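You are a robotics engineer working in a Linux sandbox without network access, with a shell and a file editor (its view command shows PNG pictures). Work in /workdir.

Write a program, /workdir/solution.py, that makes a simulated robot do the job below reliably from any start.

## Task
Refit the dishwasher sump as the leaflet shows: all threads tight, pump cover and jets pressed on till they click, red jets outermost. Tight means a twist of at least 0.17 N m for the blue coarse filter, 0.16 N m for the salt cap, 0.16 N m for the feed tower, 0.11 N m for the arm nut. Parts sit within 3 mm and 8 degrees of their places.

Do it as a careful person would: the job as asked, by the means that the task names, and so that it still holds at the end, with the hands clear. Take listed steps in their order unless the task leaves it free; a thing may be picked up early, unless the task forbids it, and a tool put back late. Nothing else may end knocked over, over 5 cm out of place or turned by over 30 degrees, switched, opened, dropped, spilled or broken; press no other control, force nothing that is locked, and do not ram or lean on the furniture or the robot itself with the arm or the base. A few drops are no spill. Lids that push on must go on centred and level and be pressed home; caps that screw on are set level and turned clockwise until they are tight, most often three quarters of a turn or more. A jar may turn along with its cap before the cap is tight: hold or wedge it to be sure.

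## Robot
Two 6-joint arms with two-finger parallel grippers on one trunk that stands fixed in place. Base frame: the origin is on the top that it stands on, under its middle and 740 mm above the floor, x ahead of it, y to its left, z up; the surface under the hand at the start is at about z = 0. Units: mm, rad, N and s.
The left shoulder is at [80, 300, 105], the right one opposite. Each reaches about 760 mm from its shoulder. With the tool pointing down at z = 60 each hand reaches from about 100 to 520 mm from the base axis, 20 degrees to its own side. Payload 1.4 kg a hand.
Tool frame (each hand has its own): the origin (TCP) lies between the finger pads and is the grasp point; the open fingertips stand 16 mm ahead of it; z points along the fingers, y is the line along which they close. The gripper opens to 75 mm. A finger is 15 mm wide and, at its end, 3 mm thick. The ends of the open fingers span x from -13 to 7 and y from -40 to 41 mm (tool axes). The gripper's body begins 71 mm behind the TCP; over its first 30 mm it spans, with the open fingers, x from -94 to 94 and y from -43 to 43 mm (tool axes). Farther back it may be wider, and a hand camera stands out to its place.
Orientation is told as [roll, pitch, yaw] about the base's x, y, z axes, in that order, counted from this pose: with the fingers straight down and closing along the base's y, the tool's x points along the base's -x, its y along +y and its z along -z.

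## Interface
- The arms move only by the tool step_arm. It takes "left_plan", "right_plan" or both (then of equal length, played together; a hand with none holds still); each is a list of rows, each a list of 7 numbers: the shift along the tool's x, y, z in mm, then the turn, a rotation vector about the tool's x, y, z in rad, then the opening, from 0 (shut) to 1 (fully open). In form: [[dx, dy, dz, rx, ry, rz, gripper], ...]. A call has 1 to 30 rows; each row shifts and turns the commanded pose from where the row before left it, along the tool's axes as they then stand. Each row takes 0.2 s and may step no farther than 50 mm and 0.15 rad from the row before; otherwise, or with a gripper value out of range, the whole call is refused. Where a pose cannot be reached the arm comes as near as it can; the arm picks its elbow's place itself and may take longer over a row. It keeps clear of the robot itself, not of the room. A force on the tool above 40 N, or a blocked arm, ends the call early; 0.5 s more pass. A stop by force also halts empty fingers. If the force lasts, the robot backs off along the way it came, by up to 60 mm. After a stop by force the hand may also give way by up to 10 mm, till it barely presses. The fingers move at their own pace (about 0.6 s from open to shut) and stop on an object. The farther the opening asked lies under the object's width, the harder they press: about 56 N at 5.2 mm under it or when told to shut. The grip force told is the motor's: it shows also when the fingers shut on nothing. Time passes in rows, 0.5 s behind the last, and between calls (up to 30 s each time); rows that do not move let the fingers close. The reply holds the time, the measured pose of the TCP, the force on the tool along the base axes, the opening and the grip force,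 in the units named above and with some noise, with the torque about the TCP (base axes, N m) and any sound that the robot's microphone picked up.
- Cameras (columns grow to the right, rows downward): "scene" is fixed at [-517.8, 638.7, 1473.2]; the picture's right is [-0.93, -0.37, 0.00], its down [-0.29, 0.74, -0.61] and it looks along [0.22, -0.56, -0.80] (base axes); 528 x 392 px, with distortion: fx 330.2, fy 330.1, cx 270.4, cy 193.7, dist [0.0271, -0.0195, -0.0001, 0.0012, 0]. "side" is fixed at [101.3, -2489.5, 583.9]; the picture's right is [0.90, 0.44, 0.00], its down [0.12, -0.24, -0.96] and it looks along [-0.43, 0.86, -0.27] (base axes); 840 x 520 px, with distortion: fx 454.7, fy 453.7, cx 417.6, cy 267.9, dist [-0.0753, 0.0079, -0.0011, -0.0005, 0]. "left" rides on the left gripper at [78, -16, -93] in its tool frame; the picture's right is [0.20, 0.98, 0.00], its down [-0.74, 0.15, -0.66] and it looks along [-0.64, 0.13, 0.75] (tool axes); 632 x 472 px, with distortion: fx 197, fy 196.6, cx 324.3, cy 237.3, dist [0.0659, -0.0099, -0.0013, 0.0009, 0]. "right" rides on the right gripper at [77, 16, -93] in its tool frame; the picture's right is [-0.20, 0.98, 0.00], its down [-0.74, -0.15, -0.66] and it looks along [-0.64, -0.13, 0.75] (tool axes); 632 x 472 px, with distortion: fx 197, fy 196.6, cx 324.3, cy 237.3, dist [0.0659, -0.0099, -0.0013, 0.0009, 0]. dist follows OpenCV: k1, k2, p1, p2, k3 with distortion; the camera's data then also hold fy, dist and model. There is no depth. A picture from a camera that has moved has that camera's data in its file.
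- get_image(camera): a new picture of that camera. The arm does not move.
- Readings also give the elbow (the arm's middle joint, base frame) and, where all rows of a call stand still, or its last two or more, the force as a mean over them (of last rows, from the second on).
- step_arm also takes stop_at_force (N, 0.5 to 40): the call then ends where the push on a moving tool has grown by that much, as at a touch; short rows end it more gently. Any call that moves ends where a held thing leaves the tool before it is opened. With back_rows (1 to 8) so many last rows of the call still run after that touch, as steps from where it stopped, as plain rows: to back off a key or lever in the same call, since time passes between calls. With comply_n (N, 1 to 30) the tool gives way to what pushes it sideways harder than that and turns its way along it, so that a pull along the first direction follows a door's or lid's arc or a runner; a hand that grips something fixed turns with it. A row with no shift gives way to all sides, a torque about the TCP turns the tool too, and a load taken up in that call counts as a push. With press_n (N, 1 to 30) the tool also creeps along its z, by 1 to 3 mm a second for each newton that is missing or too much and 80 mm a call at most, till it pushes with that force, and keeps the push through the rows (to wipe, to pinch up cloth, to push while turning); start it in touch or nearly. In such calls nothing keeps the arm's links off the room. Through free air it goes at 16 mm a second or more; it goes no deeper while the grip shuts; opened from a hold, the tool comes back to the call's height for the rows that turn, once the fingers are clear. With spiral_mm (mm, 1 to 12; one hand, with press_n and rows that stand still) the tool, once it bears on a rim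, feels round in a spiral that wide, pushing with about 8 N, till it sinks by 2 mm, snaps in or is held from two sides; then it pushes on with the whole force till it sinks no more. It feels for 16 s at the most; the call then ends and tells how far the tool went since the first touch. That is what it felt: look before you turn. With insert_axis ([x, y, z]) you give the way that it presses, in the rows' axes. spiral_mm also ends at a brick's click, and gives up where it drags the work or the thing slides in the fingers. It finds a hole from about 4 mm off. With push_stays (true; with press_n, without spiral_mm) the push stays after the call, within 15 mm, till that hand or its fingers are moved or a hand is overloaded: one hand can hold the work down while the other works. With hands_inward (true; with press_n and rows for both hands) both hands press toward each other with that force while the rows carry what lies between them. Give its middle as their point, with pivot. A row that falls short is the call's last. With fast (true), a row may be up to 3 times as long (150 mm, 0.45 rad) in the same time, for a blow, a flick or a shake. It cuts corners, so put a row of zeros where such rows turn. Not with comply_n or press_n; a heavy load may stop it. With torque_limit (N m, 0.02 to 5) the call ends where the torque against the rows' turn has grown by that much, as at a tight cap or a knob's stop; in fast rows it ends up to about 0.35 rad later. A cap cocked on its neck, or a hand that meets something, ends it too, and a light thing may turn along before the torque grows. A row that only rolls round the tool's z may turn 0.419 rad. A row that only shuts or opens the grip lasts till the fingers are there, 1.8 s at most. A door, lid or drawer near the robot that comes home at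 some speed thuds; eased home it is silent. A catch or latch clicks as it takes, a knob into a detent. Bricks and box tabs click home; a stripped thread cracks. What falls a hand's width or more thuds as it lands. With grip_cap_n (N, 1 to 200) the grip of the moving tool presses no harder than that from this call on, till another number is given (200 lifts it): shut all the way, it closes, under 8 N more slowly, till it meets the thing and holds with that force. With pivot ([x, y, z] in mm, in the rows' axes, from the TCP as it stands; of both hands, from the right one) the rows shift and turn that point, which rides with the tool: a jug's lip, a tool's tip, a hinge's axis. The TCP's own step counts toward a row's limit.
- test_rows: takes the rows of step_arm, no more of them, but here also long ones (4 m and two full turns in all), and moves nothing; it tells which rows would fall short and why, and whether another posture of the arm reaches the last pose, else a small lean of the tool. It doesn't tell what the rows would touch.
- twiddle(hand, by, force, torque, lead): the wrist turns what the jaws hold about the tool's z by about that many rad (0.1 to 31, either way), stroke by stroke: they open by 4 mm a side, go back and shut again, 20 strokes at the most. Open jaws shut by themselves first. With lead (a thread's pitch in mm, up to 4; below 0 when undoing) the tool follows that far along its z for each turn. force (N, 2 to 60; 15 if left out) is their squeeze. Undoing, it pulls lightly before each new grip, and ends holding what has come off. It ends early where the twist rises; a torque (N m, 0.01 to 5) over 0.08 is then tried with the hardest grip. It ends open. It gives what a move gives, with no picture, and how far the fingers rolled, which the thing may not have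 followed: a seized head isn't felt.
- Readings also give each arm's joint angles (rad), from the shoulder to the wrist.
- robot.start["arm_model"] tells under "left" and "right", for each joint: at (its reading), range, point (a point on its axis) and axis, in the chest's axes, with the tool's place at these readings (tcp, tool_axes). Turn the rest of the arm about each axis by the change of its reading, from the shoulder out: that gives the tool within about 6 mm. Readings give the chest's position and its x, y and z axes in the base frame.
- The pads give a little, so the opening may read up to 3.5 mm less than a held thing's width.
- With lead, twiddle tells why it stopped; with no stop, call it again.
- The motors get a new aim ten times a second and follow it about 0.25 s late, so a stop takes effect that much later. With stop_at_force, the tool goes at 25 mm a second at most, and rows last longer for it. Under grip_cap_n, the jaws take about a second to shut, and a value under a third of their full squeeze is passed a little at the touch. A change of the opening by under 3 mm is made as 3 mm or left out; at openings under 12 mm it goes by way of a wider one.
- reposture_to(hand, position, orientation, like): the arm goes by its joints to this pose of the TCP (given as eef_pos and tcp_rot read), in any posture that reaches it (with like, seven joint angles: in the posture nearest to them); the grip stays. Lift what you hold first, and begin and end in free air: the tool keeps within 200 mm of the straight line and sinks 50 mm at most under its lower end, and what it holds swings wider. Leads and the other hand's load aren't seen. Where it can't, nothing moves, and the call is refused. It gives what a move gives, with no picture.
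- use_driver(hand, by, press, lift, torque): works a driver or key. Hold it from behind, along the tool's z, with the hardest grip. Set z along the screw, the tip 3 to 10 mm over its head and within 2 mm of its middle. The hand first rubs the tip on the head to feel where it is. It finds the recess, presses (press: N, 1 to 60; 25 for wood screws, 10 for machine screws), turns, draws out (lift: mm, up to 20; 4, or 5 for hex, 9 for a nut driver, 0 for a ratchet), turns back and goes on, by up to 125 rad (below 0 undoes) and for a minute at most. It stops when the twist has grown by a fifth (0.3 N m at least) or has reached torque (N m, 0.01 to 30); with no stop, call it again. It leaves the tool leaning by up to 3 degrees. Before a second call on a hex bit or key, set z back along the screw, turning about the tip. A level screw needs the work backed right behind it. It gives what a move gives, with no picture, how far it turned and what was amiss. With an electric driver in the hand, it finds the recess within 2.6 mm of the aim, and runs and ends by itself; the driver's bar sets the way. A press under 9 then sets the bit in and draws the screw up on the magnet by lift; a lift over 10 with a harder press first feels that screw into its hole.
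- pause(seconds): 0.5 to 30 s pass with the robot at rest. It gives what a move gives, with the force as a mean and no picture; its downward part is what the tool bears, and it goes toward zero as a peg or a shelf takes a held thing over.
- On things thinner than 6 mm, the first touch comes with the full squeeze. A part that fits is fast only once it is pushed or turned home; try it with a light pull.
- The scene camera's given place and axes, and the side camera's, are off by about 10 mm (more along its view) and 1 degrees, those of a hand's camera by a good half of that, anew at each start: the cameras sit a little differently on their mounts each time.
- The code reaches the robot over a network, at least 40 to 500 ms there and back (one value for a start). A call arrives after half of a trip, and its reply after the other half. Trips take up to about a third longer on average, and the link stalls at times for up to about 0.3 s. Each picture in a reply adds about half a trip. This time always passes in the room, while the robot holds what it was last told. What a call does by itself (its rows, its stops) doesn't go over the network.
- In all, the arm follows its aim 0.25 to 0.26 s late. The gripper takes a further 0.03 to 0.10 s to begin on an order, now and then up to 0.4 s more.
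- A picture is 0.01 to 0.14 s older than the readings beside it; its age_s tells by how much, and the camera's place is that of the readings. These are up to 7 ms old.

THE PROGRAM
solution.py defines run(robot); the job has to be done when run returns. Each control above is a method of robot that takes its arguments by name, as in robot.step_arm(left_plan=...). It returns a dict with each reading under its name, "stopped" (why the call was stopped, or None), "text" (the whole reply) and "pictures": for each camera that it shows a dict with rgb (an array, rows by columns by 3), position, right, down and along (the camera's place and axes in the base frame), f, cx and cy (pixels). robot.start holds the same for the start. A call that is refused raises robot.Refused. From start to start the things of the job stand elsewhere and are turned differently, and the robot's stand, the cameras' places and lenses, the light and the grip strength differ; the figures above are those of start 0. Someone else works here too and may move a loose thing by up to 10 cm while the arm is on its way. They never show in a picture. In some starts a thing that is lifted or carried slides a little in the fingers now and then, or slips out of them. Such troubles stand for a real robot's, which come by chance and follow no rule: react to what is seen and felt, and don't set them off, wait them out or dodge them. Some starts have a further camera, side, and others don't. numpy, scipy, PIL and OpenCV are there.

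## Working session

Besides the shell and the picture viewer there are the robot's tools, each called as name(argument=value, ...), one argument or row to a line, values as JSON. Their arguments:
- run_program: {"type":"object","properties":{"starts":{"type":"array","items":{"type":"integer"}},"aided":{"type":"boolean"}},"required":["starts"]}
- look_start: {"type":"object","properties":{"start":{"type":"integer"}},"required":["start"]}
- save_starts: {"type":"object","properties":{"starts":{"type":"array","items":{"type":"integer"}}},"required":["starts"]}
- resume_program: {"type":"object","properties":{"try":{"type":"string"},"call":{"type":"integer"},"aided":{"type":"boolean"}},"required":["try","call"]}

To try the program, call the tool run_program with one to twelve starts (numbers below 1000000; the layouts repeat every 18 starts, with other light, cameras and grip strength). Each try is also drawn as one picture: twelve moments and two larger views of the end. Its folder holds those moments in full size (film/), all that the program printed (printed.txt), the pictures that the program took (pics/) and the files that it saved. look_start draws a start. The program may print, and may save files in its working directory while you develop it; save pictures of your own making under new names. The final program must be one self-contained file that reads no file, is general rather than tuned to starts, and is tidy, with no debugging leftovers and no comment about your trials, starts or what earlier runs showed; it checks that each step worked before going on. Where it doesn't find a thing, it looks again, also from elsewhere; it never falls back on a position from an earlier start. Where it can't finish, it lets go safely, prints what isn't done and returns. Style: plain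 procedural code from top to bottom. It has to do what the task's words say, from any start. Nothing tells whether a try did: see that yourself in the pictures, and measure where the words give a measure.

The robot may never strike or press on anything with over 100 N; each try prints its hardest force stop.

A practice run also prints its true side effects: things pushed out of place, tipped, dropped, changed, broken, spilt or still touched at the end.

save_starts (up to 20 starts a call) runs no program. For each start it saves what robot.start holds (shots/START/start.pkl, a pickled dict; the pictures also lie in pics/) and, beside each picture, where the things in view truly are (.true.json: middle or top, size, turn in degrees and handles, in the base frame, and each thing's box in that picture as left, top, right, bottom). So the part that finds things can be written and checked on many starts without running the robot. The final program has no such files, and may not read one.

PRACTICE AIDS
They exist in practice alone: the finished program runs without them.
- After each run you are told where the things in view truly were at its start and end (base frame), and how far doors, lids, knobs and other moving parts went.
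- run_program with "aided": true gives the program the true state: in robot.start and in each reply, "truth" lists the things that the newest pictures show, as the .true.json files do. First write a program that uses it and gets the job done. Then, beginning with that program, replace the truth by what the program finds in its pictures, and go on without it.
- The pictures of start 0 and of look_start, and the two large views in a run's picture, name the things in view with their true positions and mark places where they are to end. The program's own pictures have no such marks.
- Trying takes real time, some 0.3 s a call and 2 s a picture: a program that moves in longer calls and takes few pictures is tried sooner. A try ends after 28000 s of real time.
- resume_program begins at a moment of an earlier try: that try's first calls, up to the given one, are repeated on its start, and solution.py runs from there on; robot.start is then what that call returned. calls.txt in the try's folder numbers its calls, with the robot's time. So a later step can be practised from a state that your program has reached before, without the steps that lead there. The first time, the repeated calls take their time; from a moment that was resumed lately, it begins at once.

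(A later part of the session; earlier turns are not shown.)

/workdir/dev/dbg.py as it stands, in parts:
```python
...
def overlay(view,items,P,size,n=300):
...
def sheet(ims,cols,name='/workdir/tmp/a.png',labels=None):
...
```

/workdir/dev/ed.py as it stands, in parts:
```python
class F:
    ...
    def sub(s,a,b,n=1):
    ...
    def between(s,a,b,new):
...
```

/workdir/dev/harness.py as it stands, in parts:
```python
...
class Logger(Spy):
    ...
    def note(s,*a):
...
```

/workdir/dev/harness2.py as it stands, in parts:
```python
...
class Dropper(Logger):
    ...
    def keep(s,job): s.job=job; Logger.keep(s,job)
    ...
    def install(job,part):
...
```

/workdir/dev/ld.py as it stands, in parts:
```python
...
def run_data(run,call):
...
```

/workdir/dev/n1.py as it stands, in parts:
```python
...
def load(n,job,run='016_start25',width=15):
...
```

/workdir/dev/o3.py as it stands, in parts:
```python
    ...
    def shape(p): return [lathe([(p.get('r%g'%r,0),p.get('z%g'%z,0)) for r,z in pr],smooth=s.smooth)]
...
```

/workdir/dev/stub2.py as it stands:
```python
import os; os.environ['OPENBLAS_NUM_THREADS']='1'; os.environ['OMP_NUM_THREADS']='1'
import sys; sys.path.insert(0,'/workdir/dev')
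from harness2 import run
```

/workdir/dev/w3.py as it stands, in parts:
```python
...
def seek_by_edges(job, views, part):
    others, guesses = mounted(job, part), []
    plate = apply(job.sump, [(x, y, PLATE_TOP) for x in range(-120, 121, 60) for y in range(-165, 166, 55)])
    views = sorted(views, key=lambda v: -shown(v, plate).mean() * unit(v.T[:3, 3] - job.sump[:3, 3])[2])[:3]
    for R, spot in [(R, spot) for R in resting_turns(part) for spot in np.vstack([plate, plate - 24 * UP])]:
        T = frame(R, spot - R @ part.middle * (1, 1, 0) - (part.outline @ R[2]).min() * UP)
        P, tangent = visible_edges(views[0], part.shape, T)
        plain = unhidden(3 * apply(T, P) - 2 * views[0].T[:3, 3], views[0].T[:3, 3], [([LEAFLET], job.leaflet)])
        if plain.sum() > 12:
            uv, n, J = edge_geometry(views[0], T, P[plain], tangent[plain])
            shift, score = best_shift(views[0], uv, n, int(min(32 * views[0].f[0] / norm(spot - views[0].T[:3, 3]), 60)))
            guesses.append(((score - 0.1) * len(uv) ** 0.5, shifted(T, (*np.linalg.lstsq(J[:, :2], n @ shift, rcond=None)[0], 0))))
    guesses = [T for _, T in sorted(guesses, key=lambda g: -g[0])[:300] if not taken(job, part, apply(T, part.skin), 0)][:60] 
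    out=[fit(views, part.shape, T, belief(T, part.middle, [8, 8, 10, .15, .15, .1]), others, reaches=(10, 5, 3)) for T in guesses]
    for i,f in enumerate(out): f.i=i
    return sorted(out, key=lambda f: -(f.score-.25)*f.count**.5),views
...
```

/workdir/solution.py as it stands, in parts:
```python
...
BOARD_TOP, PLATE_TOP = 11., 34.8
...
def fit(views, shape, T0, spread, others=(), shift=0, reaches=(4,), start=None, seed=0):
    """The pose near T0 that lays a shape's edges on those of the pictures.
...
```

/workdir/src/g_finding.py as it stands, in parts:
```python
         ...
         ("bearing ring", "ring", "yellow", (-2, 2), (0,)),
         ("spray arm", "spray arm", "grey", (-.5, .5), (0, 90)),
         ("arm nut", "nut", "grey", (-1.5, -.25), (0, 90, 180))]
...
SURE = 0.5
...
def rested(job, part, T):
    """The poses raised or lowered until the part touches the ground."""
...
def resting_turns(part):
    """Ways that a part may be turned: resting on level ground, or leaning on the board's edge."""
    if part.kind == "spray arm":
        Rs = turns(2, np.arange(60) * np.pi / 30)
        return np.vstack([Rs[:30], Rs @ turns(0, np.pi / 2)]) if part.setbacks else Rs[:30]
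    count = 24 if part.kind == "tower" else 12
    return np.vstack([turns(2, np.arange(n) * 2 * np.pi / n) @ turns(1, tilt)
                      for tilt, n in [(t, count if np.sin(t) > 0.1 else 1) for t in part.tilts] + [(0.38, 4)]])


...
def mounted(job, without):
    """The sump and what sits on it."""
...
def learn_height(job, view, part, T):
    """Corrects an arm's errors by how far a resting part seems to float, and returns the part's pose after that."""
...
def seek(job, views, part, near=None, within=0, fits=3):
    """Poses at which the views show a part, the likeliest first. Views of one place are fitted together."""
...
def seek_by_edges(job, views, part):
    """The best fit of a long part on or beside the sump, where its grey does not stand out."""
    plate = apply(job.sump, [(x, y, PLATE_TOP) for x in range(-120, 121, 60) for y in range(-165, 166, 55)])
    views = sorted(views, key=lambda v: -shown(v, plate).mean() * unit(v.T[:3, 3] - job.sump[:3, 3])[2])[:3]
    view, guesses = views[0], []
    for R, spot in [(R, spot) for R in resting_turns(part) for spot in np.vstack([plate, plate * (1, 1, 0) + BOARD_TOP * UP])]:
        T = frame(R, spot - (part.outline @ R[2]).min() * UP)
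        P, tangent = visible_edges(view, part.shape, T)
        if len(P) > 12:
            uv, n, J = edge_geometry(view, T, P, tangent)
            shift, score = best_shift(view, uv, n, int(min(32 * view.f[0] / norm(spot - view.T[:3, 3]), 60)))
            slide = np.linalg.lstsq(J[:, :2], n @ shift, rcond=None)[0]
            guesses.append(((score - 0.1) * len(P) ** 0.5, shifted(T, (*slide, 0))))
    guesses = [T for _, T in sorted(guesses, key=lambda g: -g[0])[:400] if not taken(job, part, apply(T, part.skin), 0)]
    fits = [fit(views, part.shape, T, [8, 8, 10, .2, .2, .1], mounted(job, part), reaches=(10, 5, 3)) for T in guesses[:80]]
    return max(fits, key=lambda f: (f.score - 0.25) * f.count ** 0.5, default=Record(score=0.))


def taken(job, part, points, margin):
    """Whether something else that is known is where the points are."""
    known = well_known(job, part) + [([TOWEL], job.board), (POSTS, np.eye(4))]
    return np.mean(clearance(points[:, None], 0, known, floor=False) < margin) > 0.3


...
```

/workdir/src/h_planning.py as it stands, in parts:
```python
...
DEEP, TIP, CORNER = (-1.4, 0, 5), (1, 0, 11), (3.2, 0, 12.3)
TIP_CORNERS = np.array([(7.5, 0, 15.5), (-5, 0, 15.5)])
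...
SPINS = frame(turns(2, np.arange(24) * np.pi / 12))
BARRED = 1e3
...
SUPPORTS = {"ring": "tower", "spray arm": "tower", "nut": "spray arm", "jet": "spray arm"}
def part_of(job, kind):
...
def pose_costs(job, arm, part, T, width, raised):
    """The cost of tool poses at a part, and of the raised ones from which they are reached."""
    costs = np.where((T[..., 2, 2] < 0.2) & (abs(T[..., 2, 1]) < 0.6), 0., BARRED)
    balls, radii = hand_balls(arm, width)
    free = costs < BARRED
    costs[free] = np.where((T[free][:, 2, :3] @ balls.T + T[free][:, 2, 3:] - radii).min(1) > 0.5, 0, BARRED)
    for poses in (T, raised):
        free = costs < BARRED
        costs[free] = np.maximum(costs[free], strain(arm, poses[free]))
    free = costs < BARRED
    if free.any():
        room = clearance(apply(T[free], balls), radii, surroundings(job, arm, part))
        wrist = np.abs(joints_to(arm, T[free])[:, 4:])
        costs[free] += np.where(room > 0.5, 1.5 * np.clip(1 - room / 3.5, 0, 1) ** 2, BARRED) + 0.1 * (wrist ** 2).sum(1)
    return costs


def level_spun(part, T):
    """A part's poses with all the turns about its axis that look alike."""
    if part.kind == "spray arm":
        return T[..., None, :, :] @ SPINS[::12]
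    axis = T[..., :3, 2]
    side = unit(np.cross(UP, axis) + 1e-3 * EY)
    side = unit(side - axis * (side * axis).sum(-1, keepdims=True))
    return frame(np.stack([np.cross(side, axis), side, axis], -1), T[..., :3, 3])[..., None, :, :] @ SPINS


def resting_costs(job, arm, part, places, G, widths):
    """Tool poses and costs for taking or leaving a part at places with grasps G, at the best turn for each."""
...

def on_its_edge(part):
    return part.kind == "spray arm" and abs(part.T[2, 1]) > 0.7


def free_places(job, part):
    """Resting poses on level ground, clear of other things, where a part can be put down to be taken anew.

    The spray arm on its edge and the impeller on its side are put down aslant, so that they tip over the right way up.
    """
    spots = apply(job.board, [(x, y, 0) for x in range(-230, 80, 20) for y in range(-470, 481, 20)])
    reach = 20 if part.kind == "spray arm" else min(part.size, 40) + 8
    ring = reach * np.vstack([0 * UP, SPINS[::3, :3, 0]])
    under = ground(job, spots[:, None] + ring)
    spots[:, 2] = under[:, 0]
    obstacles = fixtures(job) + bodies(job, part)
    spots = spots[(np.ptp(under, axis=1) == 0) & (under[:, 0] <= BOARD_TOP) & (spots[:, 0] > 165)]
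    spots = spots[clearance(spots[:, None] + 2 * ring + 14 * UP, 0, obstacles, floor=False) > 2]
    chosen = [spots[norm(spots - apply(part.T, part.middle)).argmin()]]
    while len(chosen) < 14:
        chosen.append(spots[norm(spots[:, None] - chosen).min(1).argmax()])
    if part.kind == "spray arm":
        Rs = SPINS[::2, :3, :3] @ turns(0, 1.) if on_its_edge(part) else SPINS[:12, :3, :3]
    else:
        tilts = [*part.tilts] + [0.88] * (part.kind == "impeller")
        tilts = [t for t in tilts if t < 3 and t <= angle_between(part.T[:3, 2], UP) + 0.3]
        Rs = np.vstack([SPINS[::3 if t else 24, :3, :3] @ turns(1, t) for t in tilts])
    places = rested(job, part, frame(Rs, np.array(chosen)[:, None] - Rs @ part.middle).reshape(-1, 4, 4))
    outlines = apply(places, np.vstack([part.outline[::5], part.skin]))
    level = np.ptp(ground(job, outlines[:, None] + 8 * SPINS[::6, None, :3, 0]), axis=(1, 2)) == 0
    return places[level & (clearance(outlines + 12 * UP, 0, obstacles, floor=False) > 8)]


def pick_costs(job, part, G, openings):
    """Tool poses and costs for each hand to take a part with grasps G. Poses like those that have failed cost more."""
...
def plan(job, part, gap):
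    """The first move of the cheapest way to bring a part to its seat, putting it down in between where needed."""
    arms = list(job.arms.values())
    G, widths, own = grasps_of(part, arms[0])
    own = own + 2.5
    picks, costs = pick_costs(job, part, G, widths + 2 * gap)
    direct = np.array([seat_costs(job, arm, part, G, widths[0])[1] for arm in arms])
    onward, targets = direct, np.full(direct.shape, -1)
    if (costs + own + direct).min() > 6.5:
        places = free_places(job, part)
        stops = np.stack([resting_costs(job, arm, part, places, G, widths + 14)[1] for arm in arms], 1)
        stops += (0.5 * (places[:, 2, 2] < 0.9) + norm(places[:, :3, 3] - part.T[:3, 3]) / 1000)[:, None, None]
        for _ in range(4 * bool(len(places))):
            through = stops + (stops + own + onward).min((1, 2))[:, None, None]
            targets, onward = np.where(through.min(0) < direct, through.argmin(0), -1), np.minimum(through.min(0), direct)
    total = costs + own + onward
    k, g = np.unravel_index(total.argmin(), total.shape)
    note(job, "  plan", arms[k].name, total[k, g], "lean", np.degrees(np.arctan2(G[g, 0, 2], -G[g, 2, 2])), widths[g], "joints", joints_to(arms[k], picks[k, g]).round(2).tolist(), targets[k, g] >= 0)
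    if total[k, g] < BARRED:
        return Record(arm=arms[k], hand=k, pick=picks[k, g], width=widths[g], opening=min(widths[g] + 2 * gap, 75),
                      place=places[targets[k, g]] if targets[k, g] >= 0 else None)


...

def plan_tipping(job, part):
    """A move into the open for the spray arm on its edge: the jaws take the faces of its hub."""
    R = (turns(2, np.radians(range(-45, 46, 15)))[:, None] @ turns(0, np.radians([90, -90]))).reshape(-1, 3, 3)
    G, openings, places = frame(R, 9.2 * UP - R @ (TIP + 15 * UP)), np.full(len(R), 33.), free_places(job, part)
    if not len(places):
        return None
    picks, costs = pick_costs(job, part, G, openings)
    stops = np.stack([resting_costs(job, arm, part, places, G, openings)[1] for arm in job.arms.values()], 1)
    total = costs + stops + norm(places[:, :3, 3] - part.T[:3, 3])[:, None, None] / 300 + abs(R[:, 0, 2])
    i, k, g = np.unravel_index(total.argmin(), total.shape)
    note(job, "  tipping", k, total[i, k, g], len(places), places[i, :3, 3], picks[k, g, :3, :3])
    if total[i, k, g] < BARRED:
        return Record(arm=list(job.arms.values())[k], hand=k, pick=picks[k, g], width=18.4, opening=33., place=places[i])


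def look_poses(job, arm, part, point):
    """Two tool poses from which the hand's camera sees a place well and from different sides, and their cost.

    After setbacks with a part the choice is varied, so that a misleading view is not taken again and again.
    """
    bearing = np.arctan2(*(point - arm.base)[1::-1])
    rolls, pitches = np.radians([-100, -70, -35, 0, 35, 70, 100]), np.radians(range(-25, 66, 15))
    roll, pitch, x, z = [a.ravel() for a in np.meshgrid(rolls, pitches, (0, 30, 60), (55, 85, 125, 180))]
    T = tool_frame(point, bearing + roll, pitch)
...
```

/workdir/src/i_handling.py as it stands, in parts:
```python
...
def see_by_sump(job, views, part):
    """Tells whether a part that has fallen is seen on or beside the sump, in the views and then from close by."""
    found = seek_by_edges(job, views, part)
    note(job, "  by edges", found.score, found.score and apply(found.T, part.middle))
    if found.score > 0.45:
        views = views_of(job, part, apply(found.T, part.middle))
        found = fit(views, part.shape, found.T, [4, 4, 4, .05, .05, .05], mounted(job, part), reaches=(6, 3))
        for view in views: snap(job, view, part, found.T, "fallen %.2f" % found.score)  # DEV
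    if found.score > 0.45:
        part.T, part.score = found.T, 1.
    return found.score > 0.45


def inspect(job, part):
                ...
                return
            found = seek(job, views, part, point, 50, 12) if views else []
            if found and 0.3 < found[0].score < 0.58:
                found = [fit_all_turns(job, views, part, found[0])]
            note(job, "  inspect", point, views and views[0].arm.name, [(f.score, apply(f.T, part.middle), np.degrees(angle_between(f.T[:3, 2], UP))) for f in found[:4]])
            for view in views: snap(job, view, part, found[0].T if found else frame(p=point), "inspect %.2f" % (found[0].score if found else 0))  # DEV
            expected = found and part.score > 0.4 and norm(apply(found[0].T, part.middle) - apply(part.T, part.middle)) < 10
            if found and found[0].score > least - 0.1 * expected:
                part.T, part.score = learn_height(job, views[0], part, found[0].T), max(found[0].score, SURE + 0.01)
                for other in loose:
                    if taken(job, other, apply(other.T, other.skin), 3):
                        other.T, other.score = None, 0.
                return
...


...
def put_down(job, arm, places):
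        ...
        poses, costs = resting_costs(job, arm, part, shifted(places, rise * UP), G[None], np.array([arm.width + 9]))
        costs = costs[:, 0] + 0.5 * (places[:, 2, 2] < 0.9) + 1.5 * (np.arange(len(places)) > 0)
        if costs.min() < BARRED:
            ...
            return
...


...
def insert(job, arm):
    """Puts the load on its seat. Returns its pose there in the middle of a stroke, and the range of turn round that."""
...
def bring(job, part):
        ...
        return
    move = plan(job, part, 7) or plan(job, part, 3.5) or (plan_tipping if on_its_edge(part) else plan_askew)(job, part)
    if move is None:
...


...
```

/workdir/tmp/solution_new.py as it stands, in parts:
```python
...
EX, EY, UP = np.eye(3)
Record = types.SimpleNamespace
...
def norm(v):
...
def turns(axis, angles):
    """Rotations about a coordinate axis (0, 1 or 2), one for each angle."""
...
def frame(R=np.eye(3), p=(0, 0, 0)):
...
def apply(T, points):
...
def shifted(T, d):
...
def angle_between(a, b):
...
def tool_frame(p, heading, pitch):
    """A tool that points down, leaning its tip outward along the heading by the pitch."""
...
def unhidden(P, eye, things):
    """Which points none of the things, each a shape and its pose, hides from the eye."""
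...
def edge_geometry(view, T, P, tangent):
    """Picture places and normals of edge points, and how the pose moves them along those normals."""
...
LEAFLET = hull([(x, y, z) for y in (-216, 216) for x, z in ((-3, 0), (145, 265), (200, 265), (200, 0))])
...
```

```bash
cd /workdir; cp -r src tmp/src_ctx11a; python - <<'E'
import sys; sys.path.insert(0,'dev')
from ed import F
F('src/g_finding.py').sub('(-.5, .5), (0, 90)),','(-.5, .5), (0, 90, 161)),').sub('''        return np.vstack([Rs[:30], Rs @ turns(0, np.pi / 2)]) if part.setbacks else Rs[:30]
''','''        return np.vstack([Rs[:30]] + [Rs @ turns(0, tilt) for tilt in part.tilts[1:] if part.setbacks])
''').sub('for x in range(-120, 121, 60) for y in range(-165, 166, 55)])','for x in range(-130, 51, 60) for y in range(-165, 166, 55)])').sub('''        if len(P) > 12:
            uv, n, J = edge_geometry(view, T, P, tangent)
''','''        plain = unhidden(3 * apply(T, P) - 2 * view.T[:3, 3], view.T[:3, 3], [([LEAFLET], job.leaflet)])
        if plain.sum() > 12:
            uv, n, J = edge_geometry(view, T, P[plain], tangent[plain])
''').sub("(score - 0.1) * len(P) ** 0.5","(score - 0.1) * len(uv) ** 0.5")
f=F('src/h_planning.py')
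f.sub('''    costs = np.where((T[..., 2, 2] < 0.2) & (abs(T[..., 2, 1]) < 0.6), 0., BARRED)
''','''    slant = 0.89 if part is part_of(job, "spray arm") else 0.6
    costs = np.where((T[..., 2, 2] < 0.2) & (abs(T[..., 2, 1]) < slant), 0., BARRED)
''').between('def on_its_edge(part):','def free_places','').sub('''    The spray arm on its edge and the impeller on its side are put down aslant, so that they tip over the right way up.''',
'''    A spray arm or impeller that has fallen over may also be put down aslant, so that it tips the right way up.''').between('''    if part.kind == "spray arm":
        Rs = SPINS[::2''','    places = rested(job, part, frame(Rs, np.array(chosen)','''    tilts = [*part.tilts] + [0.88] * (part.kind in ("spray arm", "impeller"))
    tilts = [t for t in tilts if t < 3 and t <= angle_between(part.T[:3, 2], UP) + 0.3]
    if part.kind == "spray arm":
        Rs = np.vstack([SPINS[::2, :3, :3] @ turns(0, t) if t else SPINS[:12, :3, :3] for t in tilts])
    else:
        Rs = np.vstack([SPINS[::3 if t else 24, :3, :3] @ turns(1, t) for t in tilts])
''').sub('''    if (costs + own + direct).min() > 6.5:''','''    if (costs + own + direct).min() > 6.5 and costs.min() < BARRED:''').between('def plan_tipping(job, part):','def look_poses','''def rolled_grasps():
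    """Ways to hold the spray arm from all round its length: across its width, across a diagonal or by its faces."""
    grasps = []
    for x, half, thick, cost in [(0, 23, 9.2, 0), (-45, 16.3, 6, .5), (45, 16.3, 6, .5), (-96, 13.9, 6, 2), (96, 13.9, 6, 2)]:
        for roll, depth in [(0, 5), (np.pi / 2, -3), (np.pi, 5)] + [(0.56, 7), (np.pi - 0.56, 7)] * bool(x):
            for lean in np.radians(range(-30, 31, 15)):
                height = ((TIP_CORNERS - TIP) @ (np.sin(lean), 0, np.cos(lean))).max() - depth
                G = frame(turns(0, roll), (x, 0, 9.4)) @ tool_frame(height * UP, 0, lean)
                width = 2 * (half * abs(np.cos(roll)) + thick * np.sin(roll))
                grasps.append((shifted(G, -G[:3, :3] @ TIP), round(width, 1), cost + abs(lean) + (depth == 7)))
    return map(np.array, zip(*grasps))


def plan_rolling(job, part):
    """A move into the open for a spray arm that has rolled over or lies hemmed in, which leaves it as upright as may be."""
    G, widths, own = rolled_grasps()
    picks, costs = pick_costs(job, part, G, widths + 9)
    usable, places = costs.min(0) < BARRED, free_places(job, part)
    if not (usable.any() and len(places)):
        return None
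    G, widths, picks, costs = G[usable], widths[usable], picks[:, usable], (costs + own)[:, usable]
    stops = np.stack([resting_costs(job, arm, part, places, G, widths + 9)[1] for arm in job.arms.values()], 1)
    total = costs + stops + (norm(places[:, :3, 3] - part.T[:3, 3]) / 300 + 10 * (0.65 - places[:, 2, 2]).clip(0))[:, None, None]
    i, k, g = np.unravel_index(total.argmin(), total.shape)
    note(job, "  rolling", k, total[i, k, g], len(places), places[i, :3, 3], np.degrees(angle_between(places[i, :3, 2], UP)), "G", G[g, :3, 3], widths[g], "z", picks[k, g, :3, 2])
    if total[i, k, g] < BARRED:
        return Record(arm=list(job.arms.values())[k], hand=k, pick=picks[k, g], width=widths[g], opening=widths[g] + 9,
                      place=places[i])


''')
F('src/i_handling.py').sub('(plan_tipping if on_its_edge(part) else plan_askew)','(plan_rolling if part.kind == "spray arm" else plan_askew)').sub('costs = costs[:, 0] + 0.5 * (places[:, 2, 2] < 0.9) + 1.5','costs = costs[:, 0] + 0.5 * (1 - places[:, 2, 2]) + 1.5')
E
grep -n "def tool_frame" -A6 src/*.py; grep -n "on_its_edge" src/*.py
cat > dev/w6.py <<'E'
from ld import *
import sys,time,re
import h_planning
h_planning.note=lambda job,*a: print(*map(fmt,a))
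cases=[(2016,417),(2018,455),(2020,593),(2030,747),(2017,398),(2026,411),(2032,396),(2028,437)]
ims=[]
for s,call in cases[int(sys.argv[1])::2]:
    run='029_start%d'%s; L=open(f'/workdir/runs/{run}/log.txt').read().split('KEEP %d\n'%call)[1]
    ps=[int(x) for x in re.findall(r'#\d+ p(\d+) ',L)]; 
    k0=next((a+1 for a,b in zip(ps,ps[1:]) if b-a>=13),None)
    job,view=run_data(run,call); part=part_of(job,'spray arm'); t=time.time()
    if k0:
        views=[view(k) for k in range(k0,k0+12)]; f=seek_by_edges(job,views,part)
    else:
        views=[view(k) for k in (ps[-1]-1,ps[-1])]; tr=re.findall(r' true \[(.*?)\]',L)[0]; f=seek(job,views,part,np.array(eval(tr))+(6,0,0),50,12)[0]
    print(run,k0,'%.0fs'%(time.time()-t),'%.2f'%f.score,f.count,apply(f.T,part.middle),np.degrees(angle_between(f.T[:3,2],UP)).round(),re.findall(r' true \[.*',L)[0],flush=True)
    part.T=f.T; pickle.dump(f.T,open(f'/workdir/tmp/T{s}.pkl','wb')); t=time.time()
    m=plan(job,part,7) or plan(job,part,3.5) or plan_rolling(job,part); print('   ',bool(m),'%.0fs'%(time.time()-t),flush=True)
E
cd dev; (python w6.py 0 > ../tmp/w6a.txt 2>&1 & python w6.py 1 > ../tmp/w6b.txt 2>&1; wait); cat ../tmp/w6a.txt ../tmp/w6b.txt
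```

```text
src/a_geometry.py:134:def tool_frame(p, heading, pitch):
src/a_geometry.py-135-    """A tool that points down, leaning its tip outward along the heading by the pitch."""
src/a_geometry.py-136-    return frame(turns(2, heading) @ turns(1, np.pi - np.asarray(pitch)), p)
src/a_geometry.py-137-
src/a_geometry.py-138-
src/a_geometry.py-139-def note(job, *a):  # DEV
src/a_geometry.py-140-    if hasattr(job.robot, "note"): job.robot.note(*a)  # DEV
029_start2016 112 37s 0.67 417 [279.1  71.3  22.9] 161.0  true [269.0, 65.0, 24.0] tilt 161 yaw -96.0 [4.0, 43.0]
  plan right 1003.63 lean 30.00 46.20 joints (1.22 2.15 0.23 3.44 0.45 0.10) False
  plan right 1003.63 lean 30.00 46.20 joints (1.22 2.15 0.23 3.44 0.45 0.10) False
  rolling 0 11.60 59 [247.3 68.1 34.0] 90.00 G [97.0 -4.5 2.2] 29.90 z [0.2 -0.0 -1.0]
    True 1s
029_start2020 210 34s 0.64 367 [302.5  71.1  31.7] 134.0  true [292.0, 82.0, 36.0] tilt 45 yaw 89.0 [8.0, 64.0]
  plan left 1003.56 lean 30.00 46.20 joints (-0.64 2.02 0.25 3.12 -0.05 -1.16) False
  plan left 1003.56 lean 30.00 46.20 joints (-0.64 2.02 0.25 3.12 -0.05 -1.16) False
  rolling 1 1000.75 56 [256.8 81.0 11.0] 0.00 G [46.0 -0.0 -1.1] 32.60 z [0.7 -0.0 -0.7]
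    False 0s
029_start2017 102 35s 0.45 338 [503.3 -51.5  43.8] 142.0  true [422.0, -40.0, 87.0] tilt 0 yaw 135.0 [35.0, 139.0]
  plan right 1003.05 lean 30.00 46.20 joints (0.77 1.78 0.96 -2.67 0.95 0.98) False
  plan right 1003.05 lean 30.00 46.20 joints (0.77 1.78 0.96 -2.67 0.95 0.98) False
    False 0s
029_start2032 109 34s 0.52 644 [389.7 272.2  74. ] 93.0  true [422.0, 260.0, 87.0] tilt 0 yaw -83.0 [35.0, 139.0]
  plan left 1003.83 lean 25.00 46.20 joints (0.47 1.03 2.41 2.66 1.38 -0.26) False
  plan left 1003.83 lean 25.00 46.20 joints (0.47 1.03 2.41 2.66 1.38 -0.26) False
  rolling 0 2.25 46 [344.4 582.9 28.7] 50.42 G [43.1 -19.9 9.4] 12.00 z [0.1 0.0 -1.0]
    True 1s
029_start2018 131 36s 0.54 306 [351.9 161.3  40.9] 174.0  true [422.0, 161.0, 87.0] tilt 0 yaw 138.0 [35.0, 139.0]
  plan left 1003.76 lean 30.00 46.20 joints (-0.43 1.96 0.71 3.02 -0.00 -0.08) False
  plan left 1003.76 lean 30.00 46.20 joints (-0.43 1.96 0.71 3.02 -0.00 -0.08) False
  rolling 0 12.10 63 [360.3 477.7 34.0] 90.00 G [-97.9 -5.3 1.0] 29.90 z [0.0 -0.6 -0.8]
    True 1s
029_start2030 250 33s 0.55 267 [414.5  -1.5  56.8] 87.0  true [403.0, 11.0, 58.0] tilt 90 yaw -89.0 [26.0, 90.0]
  plan left 1003.41 lean -25.00 46.20 joints (-0.34 1.64 0.24 2.80 0.81 -1.61) False
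  plan left 1003.41 lean -25.00 46.20 joints (-0.34 1.64 0.24 2.80 0.81 -1.61) False
  rolling 0 1.52 54 [252.5 8.4 28.7] 50.42 G [-46.9 -19.9 9.4] 12.00 z [0.1 -0.3 -1.0]
    True 1s
029_start2026 120 34s 0.56 277 [331.1 172.6  39.2] 175.0  true [422.0, 160.0, 87.0] tilt 0 yaw -125.0 [35.0, 139.0]
  plan left 1003.58 lean -25.00 46.20 joints (-0.48 1.94 0.55 3.25 -0.03 3.07) False
  plan left 1003.58 lean -25.00 46.20 joints (-0.48 1.94 0.55 3.25 -0.03 3.07) False
  rolling 0 12.56 46 [469.5 620.1 23.0] 90.00 G [-97.9 -5.3 1.0] 29.90 z [0.0 -0.6 -0.8]
    True 1s
029_start2028 122 36s 0.47 497 [493.6 177.6  49.7] 134.0  true [245.0, 158.0, 24.0] tilt 161 yaw -92.0 [4.0, 43.0]
  plan left 1003.67 lean 30.00 46.20 joints (-0.25 1.42 2.09 -2.53 0.29 1.94) False
  plan left 1003.67 lean 30.00 46.20 joints (-0.25 1.42 2.09 -2.53 0.29 1.94) False
  rolling 0 4.30 59 [241.4 190.0 28.7] 50.42 G [99.8 -19.3 9.4] 12.00 z [0.7 -0.1 -0.7]
    True 0s
```

```bash
cd /workdir; grep -h "PART end" runs/029*/log.txt | cut -c1-100; grep -h "PART flat sieve" runs/029*/log.txt | head -4; grep -h "PART spray arm" runs/029*/log.txt | head -4
cat > dev/w7.py <<'E'
from ld import *
ims=[]
for s,call,ks in [(2020,593,[208,209,211]),(2017,398,[100,101,103])]:
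    job,view=run_data('029_start%d'%s,call); part=part_of(job,'spray arm'); T=pickle.load(open(f'/workdir/tmp/T{s}.pkl','rb'))
    for k in ks: ims.append(overlay(view(k),[(part.shape,T)],apply(T,part.middle) if s==2020 else np.array([385,-44,85.]),330,420))
sheet(ims,3)
E
cd dev; python w7.py
```

```text
PART end call 704 t 1544.00 wall 4169.36 cpu 683.72 MB 326
PART end call 545 t 1047.20 wall 3055.95 cpu 397.37 MB 317
PART end call 592 t 1282.20 wall 3600.17 cpu 550.96 MB 315
PART end call 611 t 1442.00 wall 3574.37 cpu 467.73 MB 317
PART end call 815 t 1728.10 wall 3631.35 cpu 383.00 MB 326
PART end call 663 t 1450.80 wall 3670.93 cpu 414.48 MB 317
PART end call 751 t 1626.90 wall 3984.68 cpu 557.47 MB 339
PART end call 718 t 1239.30 wall 3294.36 cpu 353.56 MB 320
PART end call 543 t 1128.00 wall 3251.24 cpu 488.36 MB 317
PART end call 673 t 1501.80 wall 3881.34 cpu 491.84 MB 320
PART end call 995 t 2029.40 wall 4878.75 cpu 711.79 MB 336
PART end call 605 t 992.10 wall 2569.45 cpu 288.63 MB 316
PART flat sieve call 24 t 23.70 wall 166.77 cpu 42.90 MB 296
PART flat sieve call 24 t 24.60 wall 210.19 cpu 43.96 MB 298
PART flat sieve call 24 t 27.20 wall 166.43 cpu 42.83 MB 295
PART flat sieve call 24 t 33.10 wall 206.18 cpu 43.26 MB 301
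PART spray arm call 397 t 619.10 wall 1645.35 cpu 115.31 MB 296
PART spray arm call 383 t 579.50 wall 1542.88 cpu 95.61 MB 298
PART spray arm call 370 t 587.60 wall 1570.15 cpu 107.41 MB 295
PART spray arm call 372 t 692.10 wall 1606.93 cpu 97.65 MB 301
```

View /workdir/tmp/a.png

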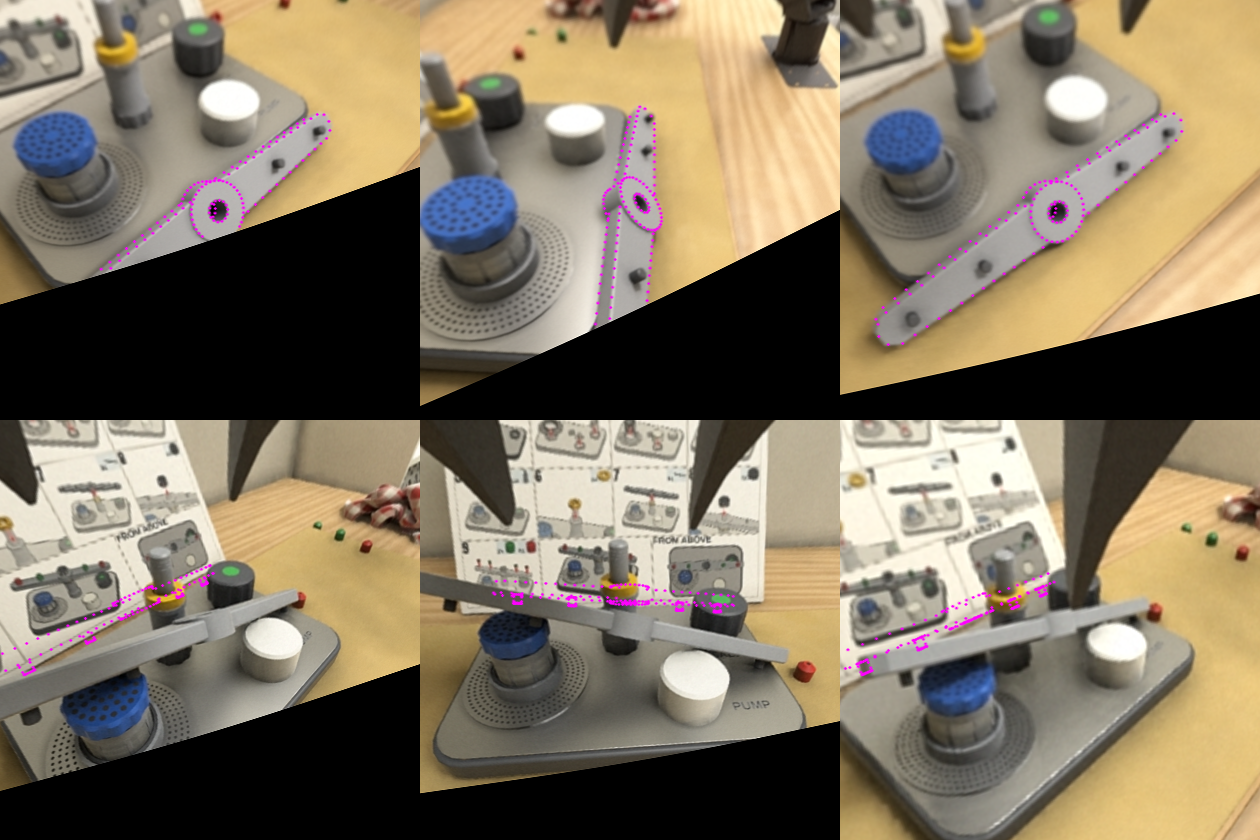

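```bash
cd /workdir; python - <<'E'
import sys; sys.path.insert(0,'dev')
from ed import F
F('src/g_finding.py').sub('''def taken(job, part, points, margin):''','''def way_up(job, views, part, T):
    """The spray arm's pose or its mirror image, which differ by the nipples alone."""
    twins = [T, T @ frame(turns(0, np.pi), 18.8 * UP)]
    fits = [fit(views, part.shape[3:], T, [1.5] * 3 + [.01] * 3, mounted(job, part) + [(part.shape[:3], T)]) for T in twins]
    note(job, "  way up", [(f.score, f.count) for f in fits])
    return twins[np.argmax([(f.score - 0.33) * f.count for f in fits])]


def taken(job, part, points, margin):''').sub('''    for R, spot in [(R, spot) for R in resting_turns(part) for spot in np.vstack([plate, plate * (1, 1, 0) + BOARD_TOP * UP])]:
''','''    spots = np.vstack([plate, plate * (1, 1, 0) + BOARD_TOP * UP, plate[14:21] + 30 * UP])
    for R, spot in [(R, spot) for R in resting_turns(part) for spot in spots]:
''')
F('src/i_handling.py').sub("        part.T, part.score = found.T, 1.\n","        part.T, part.score = way_up(job, views, part, found.T), 1.\n").sub('''                part.T, part.score = learn_height(job, views[0], part, found[0].T), max(found[0].score, SURE + 0.01)
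''','''                T = found[0].T
                if part.kind == "spray arm" and part.setbacks:
                    T = way_up(job, views, part, T)
                part.T, part.score = learn_height(job, views[0], part, T), max(found[0].score, SURE + 0.01)
''')
E
cat > dev/w8.py <<'E'
from ld import *
import sys,time,re
import h_planning,g_finding
g_finding.note=h_planning.note=lambda job,*a: print(*map(fmt,a))
for s,call,ks in [(2020,593,[208,209]),(2016,417,[113,119]),(2018,455,[129,130]),(2030,747,[282,283]),(2026,411,[118,119]),(2032,396,[121,122])]:
    job,view=run_data('029_start%d'%s,call); part=part_of(job,'spray arm'); T=pickle.load(open(f'/workdir/tmp/T{s}.pkl','rb')); views=[view(k) for k in ks]
    f=fit(views,part.shape,T,[4,4,4,.05,.05,.05],mounted(job,part),reaches=(6,3)); part.T=way_up(job,views,part,f.T)
    print(s,'%.2f'%f.score,np.degrees(angle_between(part.T[:3,2],UP)).round())
    if s==2020: m=plan(job,part,7) or plan(job,part,3.5) or plan_rolling(job,part)
E
cd dev; python w8.py
cat > harness4.py <<'E'
# fault injection on the spray arm alone
from harness2 import *
class D4(Dropper):
    def step_arm(s,**k):
        if s.job and 'insert' in [f.function for f in insp.stack()[:9]]:
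            if s.n>230 or time.time()-s.t0>1250: s.say('TEST END'); raise SystemError('end')
            s.todo=['travel']
        else: s.todo=[]
        return Dropper.step_arm(s,**k)
    def note(s,*a):
        Dropper.note(s,*a)
        if time.time()-s.t0>1800 and a[0] in ('  plan','  inspect'): s.say('TEST CUT'); raise SystemError('cut')
def run(robot):
    L=D4(robot); SUPPORTS.pop('spray arm')
    def fit_all(job):
        L.keep(job); j_job.install(job,part_of(job,'spray arm'))
    j_job.fit_all=fit_all; j_job.park=lambda job: None
    try: j_job.run(L)
    except Exception: L.say(traceback.format_exc()); print(traceback.format_exc()[-500:])
    L.note('PART','end')
E
cd ..; sed 's/harness2/harness4/' dev/stub2.py > dev/stub4.py; cp dev/stub4.py solution.py; python -c "import solution"
```

```text
  way up ((0.00 0) (0.64 126))
2020 0.61 45.0
  plan left 6.68 lean 15.00 27.40 joints (-0.82 -0.51 2.81 0.10 -0.32 1.01) False
  way up ((0.00 0) (0.08 203))
2016 0.65 160.0
  way up ((0.00 0) (0.05 143))
2018 0.58 175.0
  way up ((0.47 19) (0.24 114))
2030 0.45 91.0
  way up ((0.00 0) (0.08 102))
2026 0.53 175.0
  way up ((0.38 165) (0.00 0))
2032 0.48 94.0
```

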